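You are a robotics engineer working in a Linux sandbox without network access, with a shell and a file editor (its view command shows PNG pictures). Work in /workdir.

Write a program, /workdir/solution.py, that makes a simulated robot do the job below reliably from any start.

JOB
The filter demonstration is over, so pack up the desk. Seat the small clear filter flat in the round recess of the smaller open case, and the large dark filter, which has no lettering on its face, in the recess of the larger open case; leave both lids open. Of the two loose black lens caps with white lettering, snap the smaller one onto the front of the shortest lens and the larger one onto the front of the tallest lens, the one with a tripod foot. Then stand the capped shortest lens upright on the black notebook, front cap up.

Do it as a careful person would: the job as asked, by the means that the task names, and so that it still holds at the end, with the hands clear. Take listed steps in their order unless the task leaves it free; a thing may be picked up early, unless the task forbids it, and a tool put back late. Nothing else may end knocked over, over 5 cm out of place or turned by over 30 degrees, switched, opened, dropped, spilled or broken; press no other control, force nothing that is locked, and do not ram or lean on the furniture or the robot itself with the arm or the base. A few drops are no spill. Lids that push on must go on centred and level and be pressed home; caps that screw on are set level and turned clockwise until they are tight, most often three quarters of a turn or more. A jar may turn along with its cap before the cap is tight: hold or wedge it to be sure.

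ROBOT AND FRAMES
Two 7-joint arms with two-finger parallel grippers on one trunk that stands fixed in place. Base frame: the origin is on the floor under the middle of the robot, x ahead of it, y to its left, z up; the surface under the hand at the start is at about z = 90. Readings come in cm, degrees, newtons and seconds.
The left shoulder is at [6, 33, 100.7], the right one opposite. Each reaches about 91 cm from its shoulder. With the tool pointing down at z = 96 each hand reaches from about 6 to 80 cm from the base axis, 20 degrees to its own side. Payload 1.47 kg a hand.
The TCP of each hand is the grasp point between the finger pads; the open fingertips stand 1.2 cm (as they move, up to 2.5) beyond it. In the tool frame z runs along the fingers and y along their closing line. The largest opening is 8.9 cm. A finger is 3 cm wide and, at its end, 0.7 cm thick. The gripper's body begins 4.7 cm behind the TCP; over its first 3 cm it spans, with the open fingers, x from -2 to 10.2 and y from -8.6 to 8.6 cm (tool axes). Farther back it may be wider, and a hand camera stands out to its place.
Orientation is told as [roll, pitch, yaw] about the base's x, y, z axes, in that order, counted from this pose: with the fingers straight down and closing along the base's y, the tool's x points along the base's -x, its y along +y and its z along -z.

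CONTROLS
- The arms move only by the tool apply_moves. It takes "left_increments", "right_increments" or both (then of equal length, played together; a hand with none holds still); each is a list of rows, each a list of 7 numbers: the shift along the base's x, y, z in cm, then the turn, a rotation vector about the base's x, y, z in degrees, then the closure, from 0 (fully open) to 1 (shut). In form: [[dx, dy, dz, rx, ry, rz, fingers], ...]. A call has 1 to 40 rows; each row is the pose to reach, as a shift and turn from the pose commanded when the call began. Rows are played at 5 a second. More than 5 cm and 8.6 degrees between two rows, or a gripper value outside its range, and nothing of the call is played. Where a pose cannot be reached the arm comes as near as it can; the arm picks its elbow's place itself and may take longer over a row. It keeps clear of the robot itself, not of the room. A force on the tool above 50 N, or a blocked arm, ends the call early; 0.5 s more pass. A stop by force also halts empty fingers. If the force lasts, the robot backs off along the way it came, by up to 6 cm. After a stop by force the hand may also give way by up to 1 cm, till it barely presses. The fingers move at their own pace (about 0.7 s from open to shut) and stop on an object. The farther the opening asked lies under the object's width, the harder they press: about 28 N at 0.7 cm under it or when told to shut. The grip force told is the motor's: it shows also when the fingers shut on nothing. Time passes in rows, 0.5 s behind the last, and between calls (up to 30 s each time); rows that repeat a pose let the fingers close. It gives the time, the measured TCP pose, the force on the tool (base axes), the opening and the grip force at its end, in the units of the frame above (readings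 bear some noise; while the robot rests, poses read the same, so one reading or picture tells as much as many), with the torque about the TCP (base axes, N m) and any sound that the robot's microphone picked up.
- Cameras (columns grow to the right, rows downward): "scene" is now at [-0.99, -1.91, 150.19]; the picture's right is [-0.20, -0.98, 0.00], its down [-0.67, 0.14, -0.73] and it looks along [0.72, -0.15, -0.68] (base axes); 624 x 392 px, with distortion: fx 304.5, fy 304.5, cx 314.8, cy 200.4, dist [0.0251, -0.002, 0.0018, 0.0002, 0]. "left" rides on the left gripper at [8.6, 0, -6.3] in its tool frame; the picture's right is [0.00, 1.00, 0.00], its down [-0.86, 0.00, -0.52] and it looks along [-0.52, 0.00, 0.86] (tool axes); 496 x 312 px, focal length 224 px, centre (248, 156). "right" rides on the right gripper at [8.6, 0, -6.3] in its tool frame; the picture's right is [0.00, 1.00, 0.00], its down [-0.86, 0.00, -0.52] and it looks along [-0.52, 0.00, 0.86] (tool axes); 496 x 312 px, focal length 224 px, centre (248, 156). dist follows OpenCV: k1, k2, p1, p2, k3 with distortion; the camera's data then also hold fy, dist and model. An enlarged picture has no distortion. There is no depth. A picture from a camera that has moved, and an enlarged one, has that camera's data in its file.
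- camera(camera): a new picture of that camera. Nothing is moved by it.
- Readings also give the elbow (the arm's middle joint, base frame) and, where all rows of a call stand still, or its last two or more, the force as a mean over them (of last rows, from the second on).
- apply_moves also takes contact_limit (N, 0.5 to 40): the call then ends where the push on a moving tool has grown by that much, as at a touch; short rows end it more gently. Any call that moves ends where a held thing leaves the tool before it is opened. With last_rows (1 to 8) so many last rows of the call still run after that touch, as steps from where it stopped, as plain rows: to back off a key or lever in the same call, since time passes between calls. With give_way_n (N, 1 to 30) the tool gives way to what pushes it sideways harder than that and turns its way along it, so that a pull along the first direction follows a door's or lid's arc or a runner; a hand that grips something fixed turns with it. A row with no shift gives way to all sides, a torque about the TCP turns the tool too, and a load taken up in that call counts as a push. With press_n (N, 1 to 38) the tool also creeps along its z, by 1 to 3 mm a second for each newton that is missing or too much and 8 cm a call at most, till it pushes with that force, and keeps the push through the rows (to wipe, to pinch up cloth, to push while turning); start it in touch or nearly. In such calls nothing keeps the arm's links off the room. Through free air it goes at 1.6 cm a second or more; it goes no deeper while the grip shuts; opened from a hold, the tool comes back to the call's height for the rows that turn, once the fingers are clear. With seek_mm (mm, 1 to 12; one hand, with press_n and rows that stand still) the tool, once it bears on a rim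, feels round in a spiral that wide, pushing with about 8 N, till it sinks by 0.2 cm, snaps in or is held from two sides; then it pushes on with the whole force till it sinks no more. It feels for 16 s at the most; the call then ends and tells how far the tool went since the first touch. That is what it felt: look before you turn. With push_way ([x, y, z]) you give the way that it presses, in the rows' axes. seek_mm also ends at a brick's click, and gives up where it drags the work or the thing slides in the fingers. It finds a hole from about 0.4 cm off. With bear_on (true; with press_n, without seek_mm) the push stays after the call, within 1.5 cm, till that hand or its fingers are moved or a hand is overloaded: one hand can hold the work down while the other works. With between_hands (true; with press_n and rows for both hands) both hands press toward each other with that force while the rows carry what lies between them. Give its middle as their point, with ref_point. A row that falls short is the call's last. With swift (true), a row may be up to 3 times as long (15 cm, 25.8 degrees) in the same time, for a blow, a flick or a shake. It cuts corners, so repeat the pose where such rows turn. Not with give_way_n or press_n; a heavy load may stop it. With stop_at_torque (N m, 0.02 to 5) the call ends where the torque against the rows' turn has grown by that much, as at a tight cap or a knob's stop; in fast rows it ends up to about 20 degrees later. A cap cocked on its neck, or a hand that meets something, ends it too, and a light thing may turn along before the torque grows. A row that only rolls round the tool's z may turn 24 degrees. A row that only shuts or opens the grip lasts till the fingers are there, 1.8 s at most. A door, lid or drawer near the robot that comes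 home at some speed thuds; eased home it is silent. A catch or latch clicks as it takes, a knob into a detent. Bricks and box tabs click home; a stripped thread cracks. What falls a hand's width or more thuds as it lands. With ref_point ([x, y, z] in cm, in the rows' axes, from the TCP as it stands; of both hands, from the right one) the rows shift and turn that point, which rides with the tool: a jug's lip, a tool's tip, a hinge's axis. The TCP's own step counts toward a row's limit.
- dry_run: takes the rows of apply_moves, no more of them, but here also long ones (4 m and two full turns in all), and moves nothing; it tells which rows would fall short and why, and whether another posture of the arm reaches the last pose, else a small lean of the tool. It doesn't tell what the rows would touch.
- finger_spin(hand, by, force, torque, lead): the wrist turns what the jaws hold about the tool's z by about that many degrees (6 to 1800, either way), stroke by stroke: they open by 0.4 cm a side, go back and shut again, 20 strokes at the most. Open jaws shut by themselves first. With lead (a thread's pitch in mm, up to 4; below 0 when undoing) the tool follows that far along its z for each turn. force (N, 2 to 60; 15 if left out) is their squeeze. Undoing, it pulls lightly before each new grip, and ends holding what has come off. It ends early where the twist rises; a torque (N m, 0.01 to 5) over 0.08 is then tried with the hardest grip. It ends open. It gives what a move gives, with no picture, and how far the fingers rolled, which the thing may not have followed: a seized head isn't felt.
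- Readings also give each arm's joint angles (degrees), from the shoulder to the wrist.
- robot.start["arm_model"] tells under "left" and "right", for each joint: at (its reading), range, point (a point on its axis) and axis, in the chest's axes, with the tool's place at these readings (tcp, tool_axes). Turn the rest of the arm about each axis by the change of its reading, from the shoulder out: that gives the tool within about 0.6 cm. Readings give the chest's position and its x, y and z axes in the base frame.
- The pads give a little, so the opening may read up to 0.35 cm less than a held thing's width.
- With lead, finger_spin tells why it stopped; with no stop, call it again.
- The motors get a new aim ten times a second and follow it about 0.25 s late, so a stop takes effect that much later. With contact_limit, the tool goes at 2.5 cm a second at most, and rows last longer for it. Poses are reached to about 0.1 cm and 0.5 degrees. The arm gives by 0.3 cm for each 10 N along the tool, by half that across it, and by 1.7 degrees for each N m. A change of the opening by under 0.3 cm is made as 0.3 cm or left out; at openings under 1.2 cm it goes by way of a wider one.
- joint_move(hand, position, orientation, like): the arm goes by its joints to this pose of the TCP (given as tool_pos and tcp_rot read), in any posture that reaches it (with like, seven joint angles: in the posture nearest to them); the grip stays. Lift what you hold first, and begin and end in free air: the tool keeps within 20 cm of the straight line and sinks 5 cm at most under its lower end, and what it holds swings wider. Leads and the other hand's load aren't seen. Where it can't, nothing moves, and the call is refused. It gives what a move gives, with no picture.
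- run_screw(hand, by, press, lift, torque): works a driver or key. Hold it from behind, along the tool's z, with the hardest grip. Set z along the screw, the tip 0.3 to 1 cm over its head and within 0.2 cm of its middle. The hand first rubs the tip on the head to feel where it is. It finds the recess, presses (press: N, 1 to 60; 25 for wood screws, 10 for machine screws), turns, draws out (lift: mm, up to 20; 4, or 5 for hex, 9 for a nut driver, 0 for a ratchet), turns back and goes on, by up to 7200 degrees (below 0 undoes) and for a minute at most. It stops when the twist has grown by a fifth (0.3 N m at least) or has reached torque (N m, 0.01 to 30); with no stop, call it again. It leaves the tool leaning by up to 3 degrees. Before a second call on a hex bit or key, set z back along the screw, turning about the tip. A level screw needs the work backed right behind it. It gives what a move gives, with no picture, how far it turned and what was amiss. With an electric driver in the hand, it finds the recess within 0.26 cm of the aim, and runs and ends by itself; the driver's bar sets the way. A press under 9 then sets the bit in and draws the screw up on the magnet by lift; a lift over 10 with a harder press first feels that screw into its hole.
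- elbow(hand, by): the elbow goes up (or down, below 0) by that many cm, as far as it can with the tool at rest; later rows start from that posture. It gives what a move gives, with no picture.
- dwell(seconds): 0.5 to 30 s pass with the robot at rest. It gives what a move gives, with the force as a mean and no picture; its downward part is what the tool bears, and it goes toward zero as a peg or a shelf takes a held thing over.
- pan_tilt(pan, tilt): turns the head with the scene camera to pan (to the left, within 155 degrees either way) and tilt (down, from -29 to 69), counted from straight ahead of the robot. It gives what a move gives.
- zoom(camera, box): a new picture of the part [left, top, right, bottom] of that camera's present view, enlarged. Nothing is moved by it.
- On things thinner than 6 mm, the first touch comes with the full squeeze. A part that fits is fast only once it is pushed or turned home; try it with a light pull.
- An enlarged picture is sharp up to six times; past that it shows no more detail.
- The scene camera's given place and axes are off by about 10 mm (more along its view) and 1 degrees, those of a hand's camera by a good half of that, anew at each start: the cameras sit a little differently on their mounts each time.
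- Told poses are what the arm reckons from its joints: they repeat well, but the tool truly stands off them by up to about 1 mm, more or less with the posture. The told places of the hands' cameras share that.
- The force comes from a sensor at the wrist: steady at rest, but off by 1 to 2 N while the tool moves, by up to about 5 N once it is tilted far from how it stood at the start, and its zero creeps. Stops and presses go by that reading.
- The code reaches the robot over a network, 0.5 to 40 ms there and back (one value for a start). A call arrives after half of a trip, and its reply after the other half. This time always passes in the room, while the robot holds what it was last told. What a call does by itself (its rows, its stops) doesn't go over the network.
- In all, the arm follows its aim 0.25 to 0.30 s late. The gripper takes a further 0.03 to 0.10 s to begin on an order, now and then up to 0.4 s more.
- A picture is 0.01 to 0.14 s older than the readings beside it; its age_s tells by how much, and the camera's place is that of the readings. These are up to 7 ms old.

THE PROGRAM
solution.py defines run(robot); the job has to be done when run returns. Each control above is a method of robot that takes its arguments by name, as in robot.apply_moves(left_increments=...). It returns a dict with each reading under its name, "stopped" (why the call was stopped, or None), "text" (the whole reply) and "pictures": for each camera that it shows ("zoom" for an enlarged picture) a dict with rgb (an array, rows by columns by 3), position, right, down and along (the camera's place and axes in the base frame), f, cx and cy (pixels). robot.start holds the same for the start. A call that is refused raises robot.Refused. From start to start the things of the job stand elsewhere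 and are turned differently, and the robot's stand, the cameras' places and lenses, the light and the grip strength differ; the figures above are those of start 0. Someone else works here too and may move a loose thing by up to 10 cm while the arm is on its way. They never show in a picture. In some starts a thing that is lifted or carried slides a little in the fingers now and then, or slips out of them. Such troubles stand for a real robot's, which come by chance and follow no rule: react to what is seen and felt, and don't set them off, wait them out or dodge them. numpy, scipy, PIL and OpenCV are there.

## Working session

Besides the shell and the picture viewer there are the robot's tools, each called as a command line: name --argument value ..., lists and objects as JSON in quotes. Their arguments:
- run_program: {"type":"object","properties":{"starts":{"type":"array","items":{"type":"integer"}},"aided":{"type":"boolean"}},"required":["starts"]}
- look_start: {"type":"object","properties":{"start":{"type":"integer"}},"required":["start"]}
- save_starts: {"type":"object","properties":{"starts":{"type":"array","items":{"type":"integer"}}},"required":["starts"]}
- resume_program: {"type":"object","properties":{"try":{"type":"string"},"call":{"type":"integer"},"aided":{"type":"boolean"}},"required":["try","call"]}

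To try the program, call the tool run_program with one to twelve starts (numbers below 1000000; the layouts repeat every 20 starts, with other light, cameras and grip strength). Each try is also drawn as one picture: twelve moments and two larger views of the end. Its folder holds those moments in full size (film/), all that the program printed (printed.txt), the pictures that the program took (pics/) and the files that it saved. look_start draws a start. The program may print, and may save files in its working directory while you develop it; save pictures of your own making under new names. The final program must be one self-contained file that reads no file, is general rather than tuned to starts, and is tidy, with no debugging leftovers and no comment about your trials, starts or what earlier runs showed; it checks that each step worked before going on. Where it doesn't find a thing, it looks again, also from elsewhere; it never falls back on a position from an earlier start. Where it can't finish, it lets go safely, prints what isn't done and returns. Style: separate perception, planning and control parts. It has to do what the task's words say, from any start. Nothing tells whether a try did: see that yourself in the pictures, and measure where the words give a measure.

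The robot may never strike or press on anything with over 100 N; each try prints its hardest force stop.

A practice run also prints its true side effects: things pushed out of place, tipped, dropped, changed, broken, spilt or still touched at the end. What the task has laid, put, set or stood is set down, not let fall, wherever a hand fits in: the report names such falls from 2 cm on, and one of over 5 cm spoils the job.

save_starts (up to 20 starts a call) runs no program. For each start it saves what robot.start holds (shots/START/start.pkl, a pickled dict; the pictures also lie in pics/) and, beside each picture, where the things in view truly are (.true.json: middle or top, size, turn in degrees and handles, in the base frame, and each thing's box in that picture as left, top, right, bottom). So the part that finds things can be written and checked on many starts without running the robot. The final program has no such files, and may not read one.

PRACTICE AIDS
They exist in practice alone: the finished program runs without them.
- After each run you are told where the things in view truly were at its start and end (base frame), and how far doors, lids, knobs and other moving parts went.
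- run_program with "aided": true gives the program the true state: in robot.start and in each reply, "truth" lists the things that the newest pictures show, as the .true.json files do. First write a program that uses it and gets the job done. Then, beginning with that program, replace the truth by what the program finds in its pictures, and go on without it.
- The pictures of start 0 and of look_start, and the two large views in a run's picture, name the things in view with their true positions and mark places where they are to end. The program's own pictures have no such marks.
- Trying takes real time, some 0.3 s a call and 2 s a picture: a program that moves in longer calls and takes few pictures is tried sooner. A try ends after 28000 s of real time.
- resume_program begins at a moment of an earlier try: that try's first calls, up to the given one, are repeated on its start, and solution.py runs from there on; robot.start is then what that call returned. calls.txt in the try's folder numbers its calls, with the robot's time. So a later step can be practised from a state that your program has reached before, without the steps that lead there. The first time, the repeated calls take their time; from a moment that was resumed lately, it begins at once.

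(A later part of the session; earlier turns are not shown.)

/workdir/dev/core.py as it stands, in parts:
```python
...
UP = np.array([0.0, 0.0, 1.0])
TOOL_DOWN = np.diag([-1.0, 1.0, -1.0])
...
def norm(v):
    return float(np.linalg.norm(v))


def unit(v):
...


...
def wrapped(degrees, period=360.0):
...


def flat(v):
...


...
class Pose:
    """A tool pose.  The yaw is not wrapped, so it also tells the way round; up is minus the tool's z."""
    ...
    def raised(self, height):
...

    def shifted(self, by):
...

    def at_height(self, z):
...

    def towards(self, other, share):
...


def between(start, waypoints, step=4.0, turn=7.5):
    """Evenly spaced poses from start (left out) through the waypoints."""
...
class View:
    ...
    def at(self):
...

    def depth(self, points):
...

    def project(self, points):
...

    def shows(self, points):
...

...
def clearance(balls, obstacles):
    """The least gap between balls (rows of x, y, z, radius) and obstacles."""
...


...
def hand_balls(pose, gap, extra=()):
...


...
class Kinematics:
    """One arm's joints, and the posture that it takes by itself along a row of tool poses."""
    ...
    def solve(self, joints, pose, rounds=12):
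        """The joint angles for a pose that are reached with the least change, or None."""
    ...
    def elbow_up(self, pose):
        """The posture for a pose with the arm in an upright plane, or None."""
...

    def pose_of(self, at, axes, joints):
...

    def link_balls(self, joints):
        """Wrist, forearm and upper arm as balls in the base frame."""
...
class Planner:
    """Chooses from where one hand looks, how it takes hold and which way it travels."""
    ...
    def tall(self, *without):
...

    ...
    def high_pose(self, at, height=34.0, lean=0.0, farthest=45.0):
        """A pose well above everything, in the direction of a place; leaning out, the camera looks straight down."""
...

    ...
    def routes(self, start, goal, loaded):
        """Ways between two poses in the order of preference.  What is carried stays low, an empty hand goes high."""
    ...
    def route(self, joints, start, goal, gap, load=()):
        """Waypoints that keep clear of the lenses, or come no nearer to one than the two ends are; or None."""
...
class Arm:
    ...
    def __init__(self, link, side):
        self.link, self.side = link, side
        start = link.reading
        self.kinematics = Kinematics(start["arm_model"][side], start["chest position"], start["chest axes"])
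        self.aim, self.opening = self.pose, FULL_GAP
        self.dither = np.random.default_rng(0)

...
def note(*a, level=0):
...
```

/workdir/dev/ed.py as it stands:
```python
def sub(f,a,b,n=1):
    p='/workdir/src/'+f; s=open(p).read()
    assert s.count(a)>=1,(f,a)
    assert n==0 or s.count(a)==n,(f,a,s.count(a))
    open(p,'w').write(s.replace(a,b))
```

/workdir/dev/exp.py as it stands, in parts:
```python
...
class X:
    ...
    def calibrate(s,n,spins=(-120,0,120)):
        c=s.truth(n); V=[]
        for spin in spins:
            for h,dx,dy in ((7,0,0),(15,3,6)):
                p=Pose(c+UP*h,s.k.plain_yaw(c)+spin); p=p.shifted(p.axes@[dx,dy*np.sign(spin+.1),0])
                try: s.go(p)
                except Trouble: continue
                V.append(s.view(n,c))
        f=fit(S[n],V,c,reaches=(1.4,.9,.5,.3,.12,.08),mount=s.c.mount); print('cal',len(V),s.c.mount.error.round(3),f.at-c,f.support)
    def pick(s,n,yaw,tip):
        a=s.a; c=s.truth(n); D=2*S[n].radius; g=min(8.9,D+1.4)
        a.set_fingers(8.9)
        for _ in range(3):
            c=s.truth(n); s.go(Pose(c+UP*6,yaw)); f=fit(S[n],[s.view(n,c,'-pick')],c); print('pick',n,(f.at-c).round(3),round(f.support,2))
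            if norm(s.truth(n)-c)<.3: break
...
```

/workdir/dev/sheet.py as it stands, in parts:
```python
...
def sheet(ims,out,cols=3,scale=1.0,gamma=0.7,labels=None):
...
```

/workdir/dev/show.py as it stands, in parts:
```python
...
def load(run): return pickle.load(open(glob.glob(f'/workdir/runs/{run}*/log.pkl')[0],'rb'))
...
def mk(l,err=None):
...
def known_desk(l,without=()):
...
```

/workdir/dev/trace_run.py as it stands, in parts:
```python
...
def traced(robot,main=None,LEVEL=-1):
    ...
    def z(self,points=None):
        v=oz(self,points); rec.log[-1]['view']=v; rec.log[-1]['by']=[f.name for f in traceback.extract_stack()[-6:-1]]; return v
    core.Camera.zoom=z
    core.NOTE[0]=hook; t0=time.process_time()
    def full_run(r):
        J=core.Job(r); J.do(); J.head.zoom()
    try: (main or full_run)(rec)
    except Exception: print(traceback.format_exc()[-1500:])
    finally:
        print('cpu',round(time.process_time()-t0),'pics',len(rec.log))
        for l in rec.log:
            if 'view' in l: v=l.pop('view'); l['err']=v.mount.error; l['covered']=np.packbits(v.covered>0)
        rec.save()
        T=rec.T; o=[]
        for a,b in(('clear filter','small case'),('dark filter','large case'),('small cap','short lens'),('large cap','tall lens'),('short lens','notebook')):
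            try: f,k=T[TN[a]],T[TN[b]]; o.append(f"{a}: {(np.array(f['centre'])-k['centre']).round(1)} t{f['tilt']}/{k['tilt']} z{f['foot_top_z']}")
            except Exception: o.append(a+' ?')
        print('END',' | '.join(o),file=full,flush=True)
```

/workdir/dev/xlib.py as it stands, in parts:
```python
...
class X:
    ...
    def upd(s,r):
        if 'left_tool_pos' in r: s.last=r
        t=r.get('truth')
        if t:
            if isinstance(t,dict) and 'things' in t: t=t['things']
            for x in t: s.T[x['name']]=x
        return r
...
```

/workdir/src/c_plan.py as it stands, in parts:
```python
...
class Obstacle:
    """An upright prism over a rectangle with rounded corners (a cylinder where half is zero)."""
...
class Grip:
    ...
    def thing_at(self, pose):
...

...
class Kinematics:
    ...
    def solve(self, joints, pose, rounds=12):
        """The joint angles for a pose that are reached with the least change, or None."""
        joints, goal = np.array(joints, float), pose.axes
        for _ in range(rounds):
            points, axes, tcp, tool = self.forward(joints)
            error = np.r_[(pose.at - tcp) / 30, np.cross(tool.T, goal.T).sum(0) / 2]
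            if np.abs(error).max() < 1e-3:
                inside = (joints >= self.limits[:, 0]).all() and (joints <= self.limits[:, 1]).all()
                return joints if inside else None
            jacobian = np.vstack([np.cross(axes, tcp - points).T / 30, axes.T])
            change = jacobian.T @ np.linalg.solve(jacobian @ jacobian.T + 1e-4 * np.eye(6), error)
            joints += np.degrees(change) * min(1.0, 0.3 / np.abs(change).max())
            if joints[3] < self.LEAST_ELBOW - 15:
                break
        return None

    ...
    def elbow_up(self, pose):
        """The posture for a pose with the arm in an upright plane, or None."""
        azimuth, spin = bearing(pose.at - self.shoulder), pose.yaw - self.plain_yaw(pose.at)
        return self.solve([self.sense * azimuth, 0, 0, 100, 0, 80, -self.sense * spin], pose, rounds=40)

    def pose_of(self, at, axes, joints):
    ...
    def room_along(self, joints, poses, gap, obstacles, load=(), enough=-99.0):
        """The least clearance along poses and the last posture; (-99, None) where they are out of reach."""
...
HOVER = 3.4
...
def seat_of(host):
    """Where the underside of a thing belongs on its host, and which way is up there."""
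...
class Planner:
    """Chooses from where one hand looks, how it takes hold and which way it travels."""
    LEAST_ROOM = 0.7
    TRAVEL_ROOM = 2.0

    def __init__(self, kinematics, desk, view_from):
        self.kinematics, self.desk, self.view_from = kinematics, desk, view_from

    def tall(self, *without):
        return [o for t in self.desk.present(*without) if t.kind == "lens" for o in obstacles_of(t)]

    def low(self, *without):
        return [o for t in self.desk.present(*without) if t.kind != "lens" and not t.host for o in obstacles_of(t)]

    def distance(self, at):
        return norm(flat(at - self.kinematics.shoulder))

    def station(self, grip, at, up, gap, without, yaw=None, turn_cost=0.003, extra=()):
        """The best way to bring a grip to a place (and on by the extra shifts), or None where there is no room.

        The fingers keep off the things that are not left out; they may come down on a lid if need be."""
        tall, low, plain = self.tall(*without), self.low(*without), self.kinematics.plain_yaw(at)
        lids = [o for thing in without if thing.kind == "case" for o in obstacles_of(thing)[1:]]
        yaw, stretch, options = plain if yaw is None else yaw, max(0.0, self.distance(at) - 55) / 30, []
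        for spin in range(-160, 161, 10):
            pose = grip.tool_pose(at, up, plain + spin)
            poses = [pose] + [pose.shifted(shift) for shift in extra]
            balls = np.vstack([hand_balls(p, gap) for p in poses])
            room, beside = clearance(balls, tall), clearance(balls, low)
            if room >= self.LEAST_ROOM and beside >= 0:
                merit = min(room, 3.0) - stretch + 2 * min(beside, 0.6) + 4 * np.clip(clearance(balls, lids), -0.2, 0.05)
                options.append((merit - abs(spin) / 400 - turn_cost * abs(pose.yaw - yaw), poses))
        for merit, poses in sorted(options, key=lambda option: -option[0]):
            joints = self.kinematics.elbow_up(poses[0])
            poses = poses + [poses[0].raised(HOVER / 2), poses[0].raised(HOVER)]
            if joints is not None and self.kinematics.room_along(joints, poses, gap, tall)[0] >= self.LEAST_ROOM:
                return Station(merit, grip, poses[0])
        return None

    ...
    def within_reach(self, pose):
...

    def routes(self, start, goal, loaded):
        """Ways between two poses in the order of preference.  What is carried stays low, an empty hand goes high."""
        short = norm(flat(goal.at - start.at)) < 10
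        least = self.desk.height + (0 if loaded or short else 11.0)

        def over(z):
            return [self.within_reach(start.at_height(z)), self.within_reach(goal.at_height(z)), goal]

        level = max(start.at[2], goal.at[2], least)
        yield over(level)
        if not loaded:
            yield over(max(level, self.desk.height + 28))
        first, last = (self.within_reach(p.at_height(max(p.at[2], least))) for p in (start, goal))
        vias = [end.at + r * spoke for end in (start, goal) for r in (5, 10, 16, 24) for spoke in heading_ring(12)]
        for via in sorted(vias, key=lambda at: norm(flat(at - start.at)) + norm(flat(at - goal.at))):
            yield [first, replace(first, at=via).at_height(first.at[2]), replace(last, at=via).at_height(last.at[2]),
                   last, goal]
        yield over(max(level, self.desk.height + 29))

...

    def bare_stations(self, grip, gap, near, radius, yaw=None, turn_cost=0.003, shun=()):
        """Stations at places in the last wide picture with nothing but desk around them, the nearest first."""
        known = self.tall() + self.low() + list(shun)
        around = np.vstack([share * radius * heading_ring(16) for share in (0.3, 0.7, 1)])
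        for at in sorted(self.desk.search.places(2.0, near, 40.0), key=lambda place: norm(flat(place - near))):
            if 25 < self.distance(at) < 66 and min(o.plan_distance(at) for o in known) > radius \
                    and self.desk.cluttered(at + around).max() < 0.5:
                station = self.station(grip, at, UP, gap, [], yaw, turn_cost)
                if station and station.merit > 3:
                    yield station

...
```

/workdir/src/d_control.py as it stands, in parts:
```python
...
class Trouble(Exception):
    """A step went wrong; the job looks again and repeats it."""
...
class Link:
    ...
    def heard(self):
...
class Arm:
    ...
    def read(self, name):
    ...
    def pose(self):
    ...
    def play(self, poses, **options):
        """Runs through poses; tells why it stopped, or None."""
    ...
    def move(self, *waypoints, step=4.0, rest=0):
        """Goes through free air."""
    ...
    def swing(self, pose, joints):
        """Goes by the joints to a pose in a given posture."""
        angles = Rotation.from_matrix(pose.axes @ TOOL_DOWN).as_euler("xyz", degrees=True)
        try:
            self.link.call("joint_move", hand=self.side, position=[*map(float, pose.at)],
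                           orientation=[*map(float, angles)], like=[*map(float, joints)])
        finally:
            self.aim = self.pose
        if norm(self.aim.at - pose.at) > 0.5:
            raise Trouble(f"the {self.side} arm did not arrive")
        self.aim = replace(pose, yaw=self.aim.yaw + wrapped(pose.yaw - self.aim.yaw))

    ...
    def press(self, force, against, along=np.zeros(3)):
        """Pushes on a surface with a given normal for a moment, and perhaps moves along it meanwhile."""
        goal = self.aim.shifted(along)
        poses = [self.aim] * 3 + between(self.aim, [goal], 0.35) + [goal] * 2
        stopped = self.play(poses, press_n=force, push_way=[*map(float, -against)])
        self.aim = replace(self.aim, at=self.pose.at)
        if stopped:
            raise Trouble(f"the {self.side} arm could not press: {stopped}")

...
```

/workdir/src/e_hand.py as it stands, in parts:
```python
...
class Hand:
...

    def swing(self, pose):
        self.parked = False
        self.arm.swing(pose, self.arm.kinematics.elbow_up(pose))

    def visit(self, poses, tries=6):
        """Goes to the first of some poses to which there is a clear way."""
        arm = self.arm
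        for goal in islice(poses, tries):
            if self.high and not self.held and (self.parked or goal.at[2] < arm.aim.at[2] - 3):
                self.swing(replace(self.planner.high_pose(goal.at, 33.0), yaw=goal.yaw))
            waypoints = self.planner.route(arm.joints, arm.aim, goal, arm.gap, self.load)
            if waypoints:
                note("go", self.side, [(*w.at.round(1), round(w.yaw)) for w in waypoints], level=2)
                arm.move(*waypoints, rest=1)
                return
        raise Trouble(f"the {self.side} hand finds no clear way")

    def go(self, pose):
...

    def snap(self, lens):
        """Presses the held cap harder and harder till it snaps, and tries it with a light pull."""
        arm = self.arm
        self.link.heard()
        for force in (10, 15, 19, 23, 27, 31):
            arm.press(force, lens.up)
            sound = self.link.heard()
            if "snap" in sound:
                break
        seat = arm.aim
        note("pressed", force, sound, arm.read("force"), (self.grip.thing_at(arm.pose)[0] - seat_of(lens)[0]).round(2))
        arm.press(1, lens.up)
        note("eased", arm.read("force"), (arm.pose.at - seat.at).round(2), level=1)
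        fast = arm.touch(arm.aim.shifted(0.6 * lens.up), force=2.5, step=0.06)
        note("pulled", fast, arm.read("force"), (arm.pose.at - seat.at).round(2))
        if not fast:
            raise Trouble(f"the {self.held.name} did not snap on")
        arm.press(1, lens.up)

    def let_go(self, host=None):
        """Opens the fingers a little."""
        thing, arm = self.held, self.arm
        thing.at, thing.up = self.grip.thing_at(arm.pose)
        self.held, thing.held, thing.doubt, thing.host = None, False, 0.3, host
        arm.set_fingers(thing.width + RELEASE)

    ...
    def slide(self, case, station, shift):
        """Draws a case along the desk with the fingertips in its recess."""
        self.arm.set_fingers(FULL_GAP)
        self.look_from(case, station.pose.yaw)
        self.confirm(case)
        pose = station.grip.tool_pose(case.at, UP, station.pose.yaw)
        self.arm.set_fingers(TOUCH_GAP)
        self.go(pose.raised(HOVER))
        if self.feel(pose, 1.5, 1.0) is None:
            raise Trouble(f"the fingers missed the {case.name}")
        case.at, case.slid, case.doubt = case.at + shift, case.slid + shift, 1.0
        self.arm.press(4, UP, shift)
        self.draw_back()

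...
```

```bash
cd /workdir; cat >> dev/bench.py <<'E'
E
cat > dev/t1.py <<'E'
from show import *
import time
for s in (45,46,47):
    L=load(f'021_start{s}'); l=L[-1]; r=l['read']; D=known_desk(l)
    K=Kinematics(r['arm_model']['left'],r['chest position'],r['chest axes']); P=Planner(K,D,None)
    j=np.array(r['left_joint angles']); ax=Rotation.from_euler('xyz',r['left_tcp_rot'],degrees=True).as_matrix()@TOOL_DOWN
    p=K.pose_of(np.array(r['left_tool_pos']),ax,j); gap=r['left_finger_gap']
    print(s,p, 'hand',clearance(hand_balls(p,gap),P.tall()),'links',clearance(K.link_balls(j),P.tall()), 'nominal',K.elbow_up(p))
    g=replace(P.high_pose(p.at,33.),yaw=p.yaw)
    for m in (2,1.2,.6):
        P.TRAVEL_ROOM=m; t=time.time(); w=P.route(j,p,g,gap); print(m,w and [x.at.round(1) for x in w],round(time.time()-t,2))
    w=next(P.routes(p,g,False)); jj=j
    for q in between(p,w,2,8):
        jj=K.solve(jj,q)
        if jj is None: print('fail',q.at); break
        print('  ',q.at.round(1),jj.round(0),round(clearance(hand_balls(q,gap),P.tall()),1),round(clearance(K.link_balls(jj),P.tall()),1))
E
cd dev; python3 t1.py
```

```text
45 Pose(at=array([58.5 ,  9.76, 95.21]), yaw=np.float64(130.146597131297), up=array([ 0.31908464, -0.3829937 ,  0.86689147])) hand 5.782644920144366 links 4.473392398282746 nominal None
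2 [array([ 55.8,  11. , 101. ]), array([ 49.7,  10.5, 101. ]), array([ 49.7,  10.5, 123. ]), array([ 47.2,  14.8, 123. ]), array([ 47.2,  14.8, 123. ])] 0.1
1.2 [array([ 42.,  17., 123.]), array([ 47.2,  14.8, 123. ]), array([ 47.2,  14.8, 123. ])] 0.04
0.6 [array([ 42.,  17., 123.]), array([ 47.2,  14.8, 123. ]), array([ 47.2,  14.8, 123. ])] 0.04
   [57.5 10.2 96.8] [ 27.  53.   5.  37. -15. 118. -22.] 4.8 6.3
   [56.6 10.6 98.5] [ 27.  49.   5.  42. -15. 117. -22.] 3.9 8.0
   [ 55.6  11.  100.1] [ 27.  45.   6.  46. -15. 117. -22.] 3.1 9.5
   [ 54.6  11.5 101.7] [ 27.  42.   6.  49. -15. 118. -22.] 2.3 11.0
   [ 53.7  11.9 103.4] [ 26.  39.   6.  51. -15. 119. -22.] 1.8 12.5
   [ 52.7  12.3 105. ] [ 26.  36.   6.  52. -14. 120. -22.] 1.4 13.9
   [ 51.7  12.8 106.7] [ 26.  34.   6.  53. -14. 121. -22.] 1.5 15.2
   [ 50.8  13.2 108.3] [ 26.  32.   6.  54. -14. 122. -22.] 2.5 16.6
   [ 49.8  13.6 109.9] [ 26.  30.   6.  54. -14. 124. -22.] 3.6 17.9
   [ 48.8  14.  111.6] [ 26.  28.   6.  54. -14. 126. -23.] 3.7 19.1
   [ 47.8  14.5 113.2] [ 27.  27.   6.  53. -14. 128. -23.] 3.7 20.2
   [ 46.9  14.9 114.8] [ 27.  26.   6.  52. -15. 130. -23.] 4.0 20.8
   [ 45.9  15.3 116.5] [ 27.  25.   6.  51. -15. 133. -24.] 4.9 21.2
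   [ 44.9  15.8 118.1] [ 27.  24.   6.  48. -15. 135. -24.] 5.8 21.5
   [ 44.   16.2 119.7] [ 28.  24.   6.  45. -16. 138. -25.] 6.9 21.6
   [ 43.   16.6 121.4] [ 28.  25.   6.  42. -17. 142. -26.] 8.3 21.5
   [ 42.  17. 123.] [ 29.  26.   6.  36. -18. 146. -27.] 9.8 21.1
   [ 43.3  16.5 123. ] [ 26.  20.   7.  44. -13. 137. -25.] 9.5 23.3
   [ 44.6  15.9 123. ] [ 23.  14.   7.  52.  -9. 127. -24.] 9.4 25.9
   [ 45.9  15.3 123. ] [ 20.   9.   7.  60.  -4. 118. -25.] 9.3 28.5
   [ 47.2  14.8 123. ] [ 18.   4.   6.  68.  -0. 108. -26.] 9.1 29.7
   [ 47.2  14.8 123. ] [ 18.   4.   6.  68.  -0. 108. -26.] 9.1 29.7
46 Pose(at=array([65.37, 17.39, 99.61]), yaw=np.float64(222.10008726650693), up=array([1.24874914e-04, 2.46510430e-03, 9.99996954e-01])) hand 2.9615722575101917 links 7.234589696103158 nominal [ 1.46917544e+01  2.86617729e+01 -1.96225619e-02  7.34446649e+01
  1.54369395e-01  7.78676929e+01  5.67420161e+01]
2 None 0.58
1.2 None 0.64
0.6 None 0.66
   [ 64.5  17.6 101.3] [ 27.  27. -18.  74.   8.  80.  52.] 2.2 8.6
   [ 63.7  17.8 103. ] [ 27.  26. -18.  74.   8.  82.  52.] 1.5 9.8
   [ 62.9  18.  104.6] [ 28.  24. -18.  74.   7.  84.  53.] 0.8 11.1
   [ 62.1  18.3 106.3] [ 28.  22. -18.  73.   7.  86.  53.] 0.2 12.6
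   [ 61.2  18.5 108. ] [ 28.  21. -18.  73.   6.  88.  53.] -0.4 14.1
   [ 60.4  18.7 109.6] [ 28.  19. -18.  72.   6.  90.  53.] -0.6 15.7
   [ 59.6  18.9 111.3] [ 28.  18. -18.  71.   6.  92.  53.] -1.3 17.3
   [ 58.7  19.1 113. ] [ 29.  17. -18.  69.   5.  95.  54.] -1.0 19.0
   [ 57.9  19.4 114.6] [ 29.  16. -18.  67.   5.  97.  54.] 0.7 20.7
   [ 57.1  19.6 116.3] [ 29.  16. -18.  65.   5. 100.  54.] 2.4 22.3
   [ 56.3  19.8 118. ] [ 28.  15. -19.  63.   5. 103.  54.] 4.0 24.0
   [ 55.4  20.  119.7] [ 28.  15. -19.  60.   5. 106.  54.] 5.7 25.7
   [ 54.6  20.2 121.3] [ 28.  16. -19.  56.   5. 109.  54.] 7.4 25.8
   [ 53.8  20.4 123. ] [ 27.  17. -19.  52.   6. 113.  54.] 9.0 25.4
   [ 52.3  20.8 123. ] [ 29.  12. -19.  58.   4. 111.  54.] 9.0 27.8
   [ 50.9  21.2 123. ] [ 30.   8. -18.  63.   3. 109.  55.] 9.0 29.0
   [ 49.5  21.6 123. ] [ 31.   4. -18.  68.   1. 108.  56.] 9.0 29.0
   [ 49.5  21.6 123. ] [ 31.   4. -18.  68.   1. 108.  56.] 9.0 29.0
47 Pose(at=array([ 68.44,  16.12, 100.03]), yaw=np.float64(202.10008726650688), up=array([-9.60459360e-04, -2.27373058e-03,  9.99996954e-01])) hand 2.98652273201318 links 7.9077145054826845 nominal [ 1.51943494e+01  3.80263440e+01  8.92892698e-03  5.79102933e+01
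 -1.50614253e-01  8.40349494e+01  3.73216477e+01]
2 None 0.5
1.2 None 0.52
0.6 None 0.58
   [ 67.4  16.4 101.7] [ 25.  36. -17.  60.  10.  85.  33.] 1.9 9.4
   [ 66.4  16.7 103.3] [ 25.  33. -17.  61.   9.  87.  33.] 0.8 10.5
   [ 65.3  17.  105. ] [ 26.  31. -17.  62.   9.  88.  33.] -0.2 11.7
   [ 64.3  17.2 106.6] [ 26.  29. -17.  63.   8.  89.  33.] -1.2 13.1
   [ 63.3  17.5 108.2] [ 27.  27. -18.  63.   8.  91.  33.] -1.2 14.5
   [ 62.2  17.8 109.9] [ 27.  25. -18.  63.   7.  93.  33.] -1.7 16.1
   [ 61.2  18.1 111.5] [ 27.  23. -18.  63.   7.  95.  33.] -1.8 17.6
   [ 60.2  18.4 113.2] [ 28.  22. -18.  63.   6.  97.  34.] -0.8 19.2
   [ 59.1  18.6 114.8] [ 28.  20. -18.  62.   6.  99.  34.] 0.9 20.8
   [ 58.1  18.9 116.4] [ 28.  19. -18.  60.   6. 101.  34.] 2.5 22.5
   [ 57.1  19.2 118.1] [ 28.  18. -18.  58.   6. 104.  34.] 4.1 24.1
   [ 56.   19.5 119.7] [ 28.  18. -18.  56.   6. 107.  34.] 5.8 25.8
   [ 55.   19.8 121.4] [ 28.  17. -18.  54.   6. 110.  34.] 7.4 27.4
   [ 54.  20. 123.] [ 27.  17. -18.  50.   6. 113.  34.] 9.1 28.7
   [ 52.5  20.4 123. ] [ 29.  13. -18.  57.   4. 111.  35.] 9.1 29.2
   [ 51.   20.9 123. ] [ 30.   8. -18.  63.   3. 109.  35.] 9.3 29.3
   [ 49.4  21.3 123. ] [ 31.   4. -18.  68.   1. 108.  36.] 9.8 29.5
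   [ 49.4  21.3 123. ] [ 31.   4. -18.  68.   1. 108.  36.] 9.8 29.5
```

```bash
cd /workdir; for r in 018_start24 020_start21 020_start23 020_start31 021_start31 021_start42 021_start49; do echo == $r; grep -E "pressed|eased|pulled" runs/$r/trace.txt | cut -c1-100; tail -1 runs/$r/trace.txt | grep -o "small cap.*" | cut -c1-130; done; grep -n -i -E "snap|pop|click" runs/021_start42/calls.txt | head
```

```text
== 018_start24
432s #63 pressed 19 snap [-1.5  2.9 18.5] [ 0.06 -0.14  0.06]
433s #63 eased [0.2 0.5 1.2] [-0.03  0.05  0.03]
435s #63 pulled True [-0.4  0.9 -0.5] [-0.03  0.05  0.04]
522s #73 pressed 19 snap [-1.5  0.3 19. ] [ 0.03 -0.    0.07]
524s #73 eased [-0.4  0.4  0.3] [-0.02  0.    0.  ]
525s #73 pulled True [-0.1  0.4 -0.6] [-0.02  0.    0.  ]
== 020_start21
515s #76 pressed 19 snap [-2.9 -1.3 19.1] [0.17 0.06 0.05]
516s #76 eased [0.2 0.6 1. ] [-0.17 -0.03  0.03]
518s #76 pulled True [ 0.7 -0.1 -0.3] [-0.19 -0.06  0.04]
615s #86 pressed 19 snap [-1.4 -0.5 18.7] [-0.06  0.05 -0.05]
617s #86 eased [-0.3 -0.5  0.6] [0.09 0.05 0.05]
618s #86 pulled True [-0.7 -0.8 -0.4] [0.11 0.07 0.06]
small cap: [0.  0.  2.9] t0/0 z[97.4, 98.2] | large cap: [ 0.   0.  10.8] t0/0 z[112.0, 112.7] | short lens: [0.  0.1 4.3] t0/0 z[
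== 020_start23
695s #95 pressed 19 snap [-3.6 -1.9 18.2] [ 0.09  0.02 -0.07]
697s #95 eased [1.3 1.5 2.7] [-0.19 -0.14  0.03]
699s #95 pulled True [ 0.2  0.6 -1.4] [-0.22 -0.17  0.04]
795s #105 pressed 19 snap [-0.6 -0.2 18.6] [ 0.05 -0.05 -0.05]
797s #105 eased [ 0.7 -0.3  2.6] [ 0.04 -0.05  0.02]
798s #105 pulled True [ 0.4 -0.2  0.1] [ 0.09 -0.07  0.05]
small cap: [0.  0.  2.9] t0/0 z[97.4, 98.2] | large cap: [ 0.   0.  10.8] t0/0 z[112.0, 112.7] | short lens: [0.3 0.  4.3] t0/0 z[
== 020_start31
685s #111 pressed 19 snap [-4.3 -1.7 18.8] [ 0.16  0.07 -0.01]
687s #111 eased [ 0.9 -0.8  2.4] [-0.14  0.01  0.  ]
689s #111 pulled True [-0.2 -0.3 -1.3] [-0.2  -0.01  0.03]
784s #121 pressed 19 snap [-0.6  0.3 18.7] [-0.01  0.   -0.02]
786s #121 eased [ 0.4 -0.4  2.1] [0.   0.03 0.01]
788s #121 pulled True [-0.5 -0.1 -0.9] [0.03 0.04 0.02]
small cap: [0.  0.  2.9] t0/0 z[97.4, 98.2] | large cap: [ 0.   0.  10.9] t0/0 z[112.0, 112.7] | short lens: [0.2 0.  4.3] t0/0 z[
== 021_start31
540s #68 pressed 19 snap [-2.3 -1.6 18.6] [0.29 0.13 0.04]
541s #68 eased [0.7 0.5 2.3] [-0.17 -0.05  0.  ]
543s #68 pulled True [-0.3 -0.5 -1.1] [-0.26 -0.15  0.04]
642s #78 pressed 19 snap [-0.6  0.2 18. ] [-0.03 -0.    0.03]
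644s #78 eased [-0.3 -0.1  2. ] [0.05 0.02 0.02]
646s #78 pulled True [-0.7 -0.2 -1. ] [0.06 0.03 0.02]
small cap: [0.  0.  2.9] t0/0 z[97.4, 98.2] | large cap: [ 0.   0.  10.8] t0/0 z[112.0, 112.7] | short lens: [-0.1  0.   4.3] t0/0
== 021_start42
532s #74 pressed 31  [-1.4 -1.6 30.4] [ 0.43  0.18 -0.07]
534s #74 eased [ 0.8 -0.2  2. ] [-0.38 -0.23  0.13]
537s #74 pulled False [ 0.6  0.3 -0.4] [-0.38 -0.24  0.63]
639s #84 pressed 31  [-2.5 -1.7 31.1] [ 0.44  0.35 -0.13]
640s #84 eased [1.9 0.  2.5] [-0.4  -0.25  0.07]
643s #84 pulled False [ 1.2  0.1 -0.7] [-0.42 -0.33  0.57]
747s #94 pressed 19 snap [-3.   1.8 17.7] [ 0.11 -0.02  0.04]
749s #94 eased [-1.8 -0.2  2.5] [-0.03  0.11  0.01]
751s #94 pulled True [-1.4  0.2 -1.1] [-0.03  0.15  0.03]
843s #104 pressed 19 snap [-2.   0.1 18. ] [ 0.11 -0.03 -0.02]
844s #104 eased [ 0.1 -0.2  0.8] [-0.06  0.06  0.02]
846s #104 pulled True [-0.9 -0.3  2.4] [0.   0.11 0.16]
small cap: [0.  0.  2.9] t0/0 z[97.4, 98.2] | large cap: [ 0.  0. 11.] t0/0 z[112.1, 112.9] | short lens: [ 0.3 -0.3  4.3] t0/0 z[
== 021_start49
570s #82 pressed 19 snap [-3.6  0.5 18.6] [ 0.12 -0.03 -0.04]
572s #82 eased [-0.2 -0.1  0.9] [-0.15 -0.02  0.04]
573s #82 pulled True [ 0.2 -0.2  0.5] [-0.13 -0.03  0.15]
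small cap: [0. 0. 3.] t0/0 z[97.5, 98.3] | large cap: [-11.9 -14.9 -11.1] t180/0 z[90.0, 90.8] | short lens: [0.2 0.  4.3] t0/0 z[
```

```bash
cd /workdir; awk '$2>=832 && $2<=848' runs/021_start42/calls.txt | tr '\n' ';'; echo; awk '$2>=518 && $2<=534' runs/021_start42/calls.txt | tr '\n' ';'
cat > solution.py <<'E'
import sys; sys.path.insert(0,'/workdir/dev')
import numpy as np
def run(robot):
    s=robot.start; z0=s['left_tool_pos'][2]; cl=1-(7.92-.9)/8.9
    def show(r,t): print(t,round(r['left_tool_pos'][2]-z0,2),r['left_force'],r.get('heard'),r['stopped'])
    show(s,'start')
    for f in (10,15,19,23,1):
        show(robot.apply_moves(left_increments=[[0,0,0,0,0,0,cl]]*5,press_n=f,push_way=[0,0,-1]),f'press {f}')
    for k in range(12):
        show(robot.apply_moves(left_increments=[[0,0,.05,0,0,0,cl]]*4),f'up {k}')
    for f in (1,5,10,15,19,1):
        show(robot.apply_moves(left_increments=[[0,0,0,0,0,0,cl]]*9,press_n=f,push_way=[0,0,-1]),f'press {f}')
E
```

```text
568 833.4 s apply_moves;569 834.4 s apply_moves;570 835.1 s apply_moves;571 835.8 s apply_moves;572 836.8 s apply_moves;573 837.5 s apply_moves;574 839.2 s apply_moves;575 841.0 s apply_moves;576 842.7 s apply_moves;577 844.5 s apply_moves;578 846.0 s apply_moves;579 847.8 s apply_moves;
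343 518.5 s apply_moves;344 519.5 s apply_moves;345 520.2 s apply_moves;346 521.0 s apply_moves;347 521.9 s apply_moves;348 523.6 s apply_moves;349 525.4 s apply_moves;350 527.1 s apply_moves;351 528.8 s apply_moves;352 530.6 s apply_moves;353 532.3 s apply_moves;
```

resume_program --try "021_start42" --call 573

```text
start 42: the program ran to its end; ended at 875 s after 23 calls; force stops 0; side effects: tele is still touched; tele cap is still touched; picture: runs/022_start42/film.png
truly, at the start (base frame, cm): 58mm UV filter middle [42.3, 10.9, 90.3], turned -146.0 degrees; 58mm UV filter case top [66.3, 20.4, 90.3], turned -94.0 degrees; 77mm polarizing filter middle [39.0, 2.0, 90.2], turned -90.0 degrees; 77mm polarizing filter case top [54.0, 2.0, 90.3], turned 90.0 degrees; standard prime lens middle [48.0, -11.0, 93.6], turned -90.0 degrees; telephoto zoom lens middle [52.0, 30.0, 101.5], turned -90.0 degrees; standard prime rear cap middle [48.0, -11.0, 90.7], turned -90.0 degrees; notebook middle [51.1, -26.7, 90.6], turned -87.0 degrees; telephoto lens focus ring middle [52.0, 30.0, 107.3], turned to 0.0 degrees (shut 0.0, open 110.0); standard lens focus ring middle [48.0, -11.0, 94.9], turned to 0.0 degrees (shut 0.0, open 110.0); telephoto lens zoom ring middle [52.0, 30.0, 102.5], turned to 0.0 degrees (shut 0.0, open 80.0); standard prime front cap middle [37.0, -14.0, 90.4], turned -90.0 degrees; 77mm polarizer ring middle [39.0, 2.0, 90.6], turned to -0.0 degrees (shut 0.0, open 360.0); tripod collar middle [52.0, 28.6, 97.2], turned to 0.0 degrees (shut 0.0, open 90.0); telephoto zoom front cap middle [38.0, 30.0, 90.4], turned -90.0 degrees
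truly, at the end (base frame, cm): 58mm UV filter middle [66.3, 20.4, 90.7], turned -145.0 degrees; 58mm UV filter case top [66.4, 20.4, 90.3], turned -94.0 degrees; 77mm polarizing filter middle [54.0, 2.0, 90.5], turned -162.0 degrees; 77mm polarizing filter case top [54.0, 2.0, 90.3], turned 90.0 degrees; standard prime lens middle [48.0, -10.8, 93.6], turned -90.0 degrees; telephoto zoom lens middle [52.0, 30.0, 101.5], turned -90.0 degrees; standard prime rear cap middle [48.0, -10.8, 90.7], turned -90.0 degrees; notebook middle [51.1, -26.7, 90.6], turned -87.0 degrees; telephoto zoom front cap middle [52.1, 30.0, 112.4], turned -88.0 degrees; telephoto lens focus ring middle [52.1, 30.0, 107.3], turned to -0.0 degrees (shut 0.0, open 110.0); telephoto lens zoom ring middle [52.0, 30.0, 102.5], turned to -0.0 degrees (shut 0.0, open 80.0); tripod collar middle [52.1, 28.6, 97.2], turned to -0.0 degrees (shut 0.0, open 90.0); telephoto zoom rear cap middle [52.0, 30.0, 90.7], turned -90.0 degrees; 58mm UV filter case lid middle [58.5, 20.9, 90.5], turned to 175.0 degrees (shut 0.0, open 175.0); 58mm UV filter case middle [66.4, 20.4, 90.4], turned -94.0 degrees; 77mm polarizer ring middle [54.0, 2.0, 90.9], turned to -0.1 degrees (shut 0.0, open 360.0)
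truly, parts that move: telephoto lens focus ring turns from 0 (shut) to 110 (open) degrees: 0 at the start, 0 to 0 on the way, -0 at the end; standard lens focus ring turns from 0 (shut) to 110 (open) degrees: 0 at the start, 0 to 0 on the way, 0 at the end; telephoto lens zoom ring turns from 0 (shut) to 80 (open) degrees: 0 at the start, 0 to 0 on the way, -0 at the end; 77mm polarizer ring turns from 0 (shut) to 360 (open) degrees: -0 at the start, -0.1 to -0 on the way, -0.1 at the end; tripod collar turns from 0 (shut) to 90 (open) degrees: 0 at the start, 0 to 0 on the way, -0 at the end; 58mm UV filter case lid turns from 0 (shut) to 175 (open) degrees: 175 at the start, 175 to 175 on the way, 175 at the end; 77mm polarizing filter case lid turns from 0 (shut) to 175 (open) degrees: 175 at the start, 175 to 175 on the way, 175 at the end; 58mm neutral density filter case lid turns from 0 (shut) to 175 (open) degrees: -0 at the start, -0 to -0 on the way, -0 at the end
start 0.0 [-0.7, 0.1, 0.6] None None
press 10 -0.11 [-1.1, 0.0, 10.4] None None
press 15 -0.12 [-1.6, 0.2, 14.5] None None
press 19 -0.25 [-3.0, 0.0, 17.4] snap None
press 23 -0.29 [-2.4, -0.5, 23.1] None None
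press 1 -0.28 [-0.1, 0.0, -0.7] None None
up 0 -0.27 [0.7, 0.1, 0.3] None None
up 1 -0.26 [-0.3, 0.2, -2.3] None None
up 2 -0.26 [-0.4, 0.1, -2.7] None None
up 3 -0.26 [-0.4, -0.1, -2.7] None None
up 4 -0.03 [-0.5, -0.2, -0.4] pop None
up 5 -0.04 [-0.7, -0.2, 0.0] None None
up 6 0.05 [-0.7, -0.3, 0.0] None None
up 7 0.06 [-0.7, -0.2, 0.1] None None
up 8 0.19 [-1.0, -0.3, 0.2] None None
up 9 0.19 [-0.8, -0.2, 0.2] None None
up 10 0.28 [-0.7, -0.2, 0.0] None None
up 11 0.28 [-0.8, -0.1, 0.1] None None
press 1 0.09 [-0.6, 0.0, 0.2] None None
press 5 -0.16 [-0.8, -0.2, 4.5] None None
press 10 -0.17 [-1.3, -0.2, 10.0] None None
press 15 -0.18 [-0.8, -0.1, 14.4] None None
press 19 -0.3 [-1.8, -0.1, 19.2] snap None
press 1 -0.28 [-0.6, 0.1, 0.5] None None
```

```bash
cd /workdir; cat > dev/t1.py <<'E'
from show import *
L=load('021_start49'); ims=[];lab=[]
for i in range(90,108):
    l=L[i]; v=mk(l); c=np.array([10.7,50.3,90.4])
    if v.depth(c)>3 and v.shows(c[None]):
        ims.append(l['pic']['rgb'][...,::-1]); lab.append(f"{i+1} {v.project(c).round()}")
sheet(ims[:6],'/workdir/view/a.png',labels=lab[:6],cols=3)
E
cd dev; python3 t1.py; cd ..; grep -E "#9[1-5] " runs/021_start49/trace.txt | cut -c1-150 | head -30
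```

```text
629s #91 seen tall lens 0.90 [22.58 65.13 90.01] 315 
629s #91 seen short lens 0.79 [48.78 33.24 90.01] 0 
631s #92 seen notebook 0.95 [61.59 22.69 90.01] 129 
631s #92 seen short lens 1.00 [46.49 32.2  90.01] 0 
632s #92 TROUBLE joint_move was refused: it found no way there; nothing moved
634s #93 seen tall lens 0.88 [22.59 65.11 90.01] 315 
634s #93 seen short lens 0.80 [48.8  33.2  90.01] 0 
636s #94 seen notebook 0.95 [61.61 22.69 90.01] 129 
636s #94 seen short lens 1.00 [46.5  32.2  90.01] 0 
640s #95 seen notebook 0.99 [65.   23.72 90.01] 128 
640s #95 seen short lens 0.58 [48.81 33.26 90.01] 0 
```

View /workdir/view/a.png

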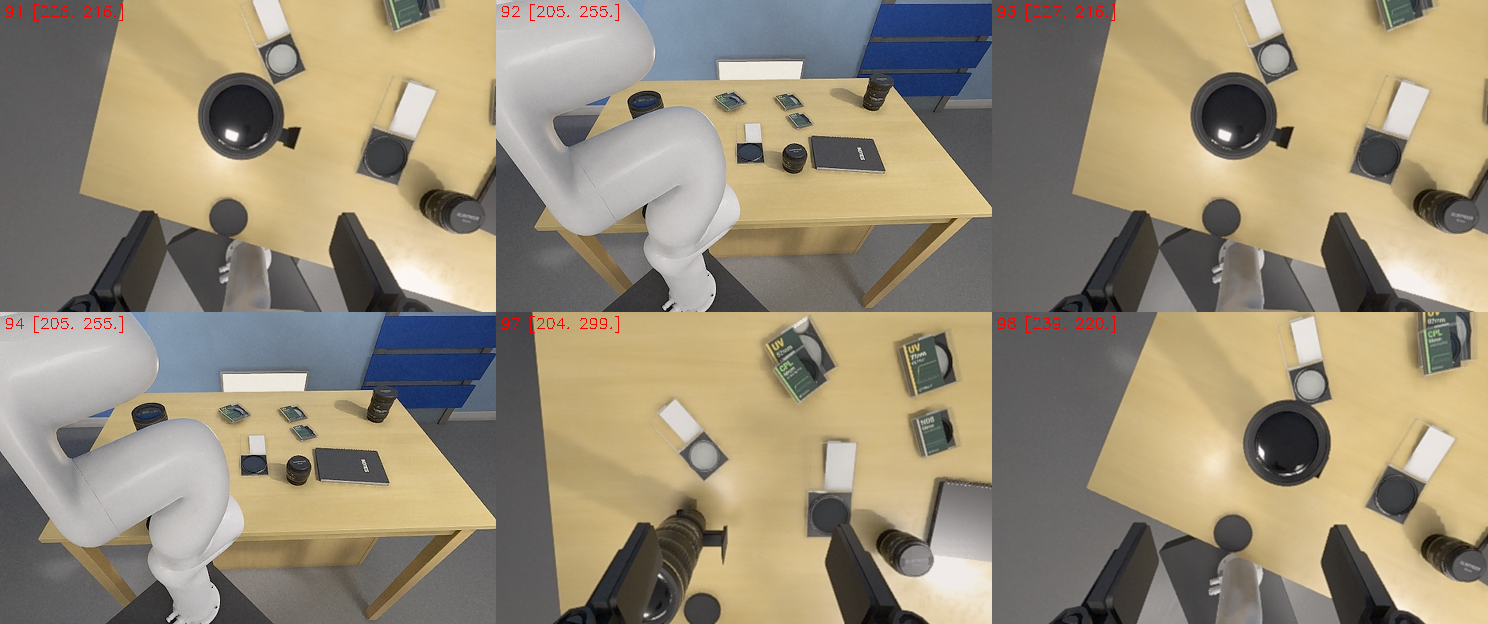

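```bash
cd /workdir/dev; python3 - <<'E'
from ed import sub
s=open('/workdir/src/c_plan.py').read()
i=s.index('    def routes(self'); j=s.index('    def bare_stations')
s=s[:i]+'''    def plain_routes(self, start, goal, loaded):
        """Up, across and down.  What is carried stays low, an empty hand goes high."""
        short = norm(flat(goal.at - start.at)) < 10
        level = max(start.at[2], goal.at[2], self.desk.height + (0 if loaded or short else 11.0))
        for z in [level] if loaded else [level, max(level, self.desk.height + 28)]:
            yield [self.within_reach(start.at_height(z)), self.within_reach(goal.at_height(z)), goal]

    def detour(self, joints, start, goal, loaded, follow):
        """Grows a tree of short random moves till the goal can be reached from one of them; waypoints or None."""
        tree = [([start], joints)]
        low, high = np.minimum(start.at, goal.at) - [16, 16, 0], np.maximum(start.at, goal.at) + [16, 16, 0]
        for share in np.linspace(0, 1, self.DETOUR_ROUNDS):
            ceiling = high + max(0, self.desk.height + 32 - high[2]) * (share ** 3 if loaded else 1) * UP
            aim = start.towards(goal, self.random.uniform())
            aim = Pose(self.random.uniform(low, ceiling), aim.yaw + self.random.uniform(-50, 50), aim.up)
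            apart = [norm(path[-1].at - aim.at) + abs(path[-1].yaw - aim.yaw) / 8 for path, _ in tree]
            path, posture = tree[np.argmin(apart)]
            path = path + [path[-1].towards(aim, min(1, 9 / min(apart)))]
            posture = follow(posture, path[-2:])
            if posture is None:
                continue
            tree.append((path, posture))
            for ending in ([goal], [goal.at_height(max(goal.at[2], path[-1].at[2])), goal]):
                if follow(posture, path[-1:] + ending) is not None:
                    path = path + ending
                    for k in range(len(path) - 2, 0, -1):
                        if follow(joints, path[:k] + path[k + 1:]) is not None:
                            del path[k]
                    return path[1:]
        return None

    def route(self, joints, start, goal, gap, load=()):
        """Waypoints that keep clear of everything, or come no nearer to it than the two ends are; or None."""
        def follow(posture, path):
            poses = between(path[0], path[1:], 2.0, 8.0)
            if all(clearance(hand_balls(pose, gap, load), obstacles) >= 0 for pose in poses):
                return self.kinematics.room_along(posture, poses, gap, obstacles, load, 0.0)[1]
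            return None

        postures = [posture for posture in (joints, self.kinematics.elbow_up(goal)) if posture is not None]
        ends = np.vstack([hand_balls(pose, gap, load) for pose in (start, goal)]
                         + [self.kinematics.link_balls(posture) for posture in postures])
        for room in (self.TRAVEL_ROOM, self.LEAST_ROOM):
            obstacles = [replace(o, margin=min(room, clearance(ends, [o]) - 0.2)) for o in self.tall() + [self.floor]]
            plain = (way for way in self.plain_routes(start, goal, len(load) > 0)
                     if follow(joints, [start] + way) is not None)
            waypoints = next(plain, None) or self.detour(joints, start, goal, len(load) > 0, follow)
            if waypoints:
                return waypoints
        return None

'''+s[j:]
open('/workdir/src/c_plan.py','w').write(s)
sub('c_plan.py','''    TRAVEL_ROOM = 2.0

    def __init__(self, kinematics, desk, view_from):
        self.kinematics, self.desk, self.view_from = kinematics, desk, view_from
''','''    TRAVEL_ROOM = 2.0
    DETOUR_ROUNDS = 250

    def __init__(self, kinematics, desk, view_from):
        self.kinematics, self.desk, self.view_from = kinematics, desk, view_from
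        self.random = np.random.default_rng(0)

    @property
    def floor(self):
        """The desk with the flat things on it."""
        return Obstacle(np.zeros(3), self.desk.height + 1.5, 500.0)
''')
sub('c_plan.py','''        """The joint angles for a pose that are reached with the least change, or None."""
        joints, goal = np.array(joints, float), pose.axes
''','''        """The joint angles for a pose that are reached with the least change, or None.

        A joint that is already beyond its limit may stay there, but go no farther."""
        joints, goal = np.array(joints, float), pose.axes
        low, high = np.minimum(self.limits[:, 0], joints), np.maximum(self.limits[:, 1], joints)
''')
sub('c_plan.py','''                inside = (joints >= self.limits[:, 0]).all() and (joints <= self.limits[:, 1]).all()
                return joints if inside else None
''','''                return joints if (joints >= low).all() and (joints <= high).all() else None
''')
sub('c_plan.py','if joints[3] < self.LEAST_ELBOW - 15:','if joints[3] < low[3] - 15:')
sub('c_plan.py','''        return self.solve([self.sense * azimuth, 0, 0, 100, 0, 80, -self.sense * spin], pose, rounds=40)
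''','''        guess = np.clip([self.sense * azimuth, 0, 0, 100, 0, 80, -self.sense * spin], *self.limits.T)
        return self.solve(guess, pose, rounds=40) if abs(spin) < 180 else None
''')
sub('c_plan.py','''            poses = poses + [poses[0].raised(HOVER / 2), poses[0].raised(HOVER)]
''','''            poses = poses + [p.raised(height) for height in (HOVER / 2, HOVER) for p in (poses[-1], poses[0])]
''')
sub('e_hand.py','''    def swing(self, pose):
        self.parked = False
        self.arm.swing(pose, self.arm.kinematics.elbow_up(pose))

    def visit(self, poses, tries=6):
        """Goes to the first of some poses to which there is a clear way."""
        arm = self.arm
        for goal in islice(poses, tries):
            if self.high and not self.held and (self.parked or goal.at[2] < arm.aim.at[2] - 3):
                self.swing(replace(self.planner.high_pose(goal.at, 33.0), yaw=goal.yaw))
            waypoints = self.planner.route(arm.joints, arm.aim, goal, arm.gap, self.load)
            if waypoints:
                note("go", self.side, [(*w.at.round(1), round(w.yaw)) for w in waypoints], level=2)
                arm.move(*waypoints, rest=1)
                return
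        raise Trouble(f"the {self.side} hand finds no clear way")
''','''    def travel(self, goal):
        """Goes to a pose if there is a clear way; tells whether there was."""
        arm = self.arm
        waypoints = self.planner.route(arm.joints, arm.aim, goal, arm.gap, self.load)
        note("go", self.side, [(*w.at.round(1), round(w.yaw)) for w in waypoints or ()], level=2)
        if waypoints:
            arm.move(*waypoints, rest=1)
        return bool(waypoints)

    def swing(self, pose):
        """Goes from one high pose to another and ends with the elbow up; a wide swing is made in two."""
        arm, self.parked = self.arm, False
        here, there = (unit(flat(at - arm.kinematics.shoulder)) for at in (arm.aim.at, pose.at))
        if here @ there < 0.2:
            self.swing(self.planner.high_pose(arm.kinematics.shoulder + 42 * unit(here + there)))
        posture = arm.kinematics.elbow_up(pose)
        if not (posture is not None and arm.swing(pose, posture) or self.travel(pose)):
            raise Trouble(f"the {self.side} hand finds no clear way")

    def visit(self, poses, tries=6):
        """Goes to the first of some poses to which there is a clear way."""
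        for goal in islice(poses, tries):
            if self.high and not self.held and (self.parked or goal.at[2] < self.arm.aim.at[2] - 3):
                self.swing(replace(self.planner.high_pose(goal.at, 33.0), yaw=goal.yaw))
            if self.travel(goal):
                return
        raise Trouble(f"the {self.side} hand finds no clear way")
''')
sub('d_control.py','''        """Goes by the joints to a pose in a given posture."""
''','''        """Goes by the joints to a pose in a given posture; tells whether it got there."""
''')
sub('d_control.py','''        finally:
            self.aim = self.pose
        if norm(self.aim.at - pose.at) > 0.5:
            raise Trouble(f"the {self.side} arm did not arrive")
        self.aim = replace(pose, yaw=self.aim.yaw + wrapped(pose.yaw - self.aim.yaw))
''','''        except Trouble:
            return False
        self.aim = self.pose
        arrived = norm(self.aim.at - pose.at) < 0.5
        if arrived:
            self.aim = replace(pose, yaw=self.aim.yaw + wrapped(pose.yaw - self.aim.yaw))
        return arrived
''')
sub('d_control.py','''        goal = self.aim.shifted(along)
        poses = [self.aim] * 3 + between(self.aim, [goal], 0.35) + [goal] * 2
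        stopped = self.play(poses, press_n=force, push_way=[*map(float, -against)])
''','''        poses = between(self.aim, [self.aim.shifted(along)], 0.35)
        stopped = self.play(poses + poses[-1:] * 4, press_n=force, push_way=[*map(float, -against)])
''')
sub('e_hand.py','''        self.arm.press(4, UP, shift)
''','''        self.arm.press(4, UP)
        self.arm.press(4, UP, shift)
''')
s=open('/workdir/src/e_hand.py').read()
i=s.index('    def snap(self'); j=s.index('    def let_go')
s=s[:i]+'''    def snap(self, lens):
        """Presses the held cap harder and harder till it is heard to snap and felt to sink."""
        arm, axis = self.arm, self.arm.pose.at

        def press(force):
            """The arm bends aside under load, so it is steered back over the lens; gives its height."""
            arm.press(force, lens.up, flat(axis - arm.pose.at))
            note("press", force, (arm.pose.at - axis).round(2), arm.read("force"), self.link.sounds, level=1)
            return arm.pose.at[2]

        self.link.heard()
        resting, snapped = press(5), False
        for force in range(8, 33, 3):
            press(force)
            snapped = "snap" in self.link.heard()
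            if snapped:
                break
        sunk = resting - min(press(share * force) for share in (1.15, 0.8, 0.5, 0.25))
        press(1)
        note("pressed", force, snapped, sunk, (self.grip.thing_at(arm.pose)[0] - seat_of(lens)[0]).round(2))
        if not snapped or sunk < 0.04 or "pop" in self.link.heard():
            raise Trouble(f"the {self.held.name} did not snap on")

'''+s[j:]
open('/workdir/src/e_hand.py','w').write(s)
E
cd ..; bash dev/build.sh; cat > dev/t1.py <<'E'
from show import *
import time
for s in (45,46,47):
    L=load(f'021_start{s}'); l=L[-1]; r=l['read']; D=known_desk(l)
    K=Kinematics(r['arm_model']['left'],r['chest position'],r['chest axes']); P=Planner(K,D,None)
    j=np.array(r['left_joint angles']); ax=Rotation.from_euler('xyz',r['left_tcp_rot'],degrees=True).as_matrix()@TOOL_DOWN
    p=K.pose_of(np.array(r['left_tool_pos']),ax,j); gap=r['left_finger_gap']
    g=replace(P.high_pose(p.at,33.),yaw=p.yaw)
    for m in range(3):
        t=time.time(); w=P.route(j,p,g,gap); print(s,w and [(*x.at.round(1).tolist(),round(x.yaw)) for x in w],round(time.time()-t,2))
    t=time.time(); w=P.route(K.elbow_up(g),g,p,gap); print(' back',w and [(*x.at.round(1).tolist(),round(x.yaw)) for x in w],round(time.time()-t,2))
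E
cd dev; python3 t1.py; cat > ../solution.py <<'E'
import sys; sys.path.insert(0,'/workdir/dev')
from trace_run import traced
def run(robot): traced(robot)
E
cp ../solution.py runner.py
```

```text
45 [(47.2, 14.8, 123.0, 130)] 0.09
45 [(54.5, 8.4, 106.1, 141), (47.2, 14.8, 123.0, 130)] 0.1
45 [(47.2, 14.8, 123.0, 130)] 0.09
 back None 6.98
46 [(65.4, 26.5, 110.0, 220), (49.5, 21.6, 123.0, 222)] 0.09
46 [(66.3, 30.0, 104.0, 235), (49.5, 21.6, 123.0, 222)] 0.1
46 [(67.9, 19.7, 107.3, 218), (61.6, 32.4, 115.5, 232), (49.5, 21.6, 123.0, 222)] 0.17
 back [(58.8, 28.7, 115.9, 234), (65.4, 17.4, 109.1, 222), (65.4, 17.4, 99.6, 222)] 0.3
47 [(60.7, 8.4, 111.6, 186), (49.4, 21.3, 123.0, 202)] 0.13
47 [(65.6, 11.5, 103.7, 183), (60.8, 10.4, 109.1, 196), (52.0, 11.5, 110.2, 196), (49.4, 21.3, 123.0, 202)] 0.12
47 [(64.5, 8.7, 100.2, 198), (54.1, 5.5, 109.5, 206), (49.4, 21.3, 123.0, 202)] 0.24
 back [(55.1, 10.4, 116.3, 220), (59.7, 9.7, 108.2, 180), (66.6, 11.4, 107.0, 195), (68.4, 16.1, 100.0, 202)] 0.36
```

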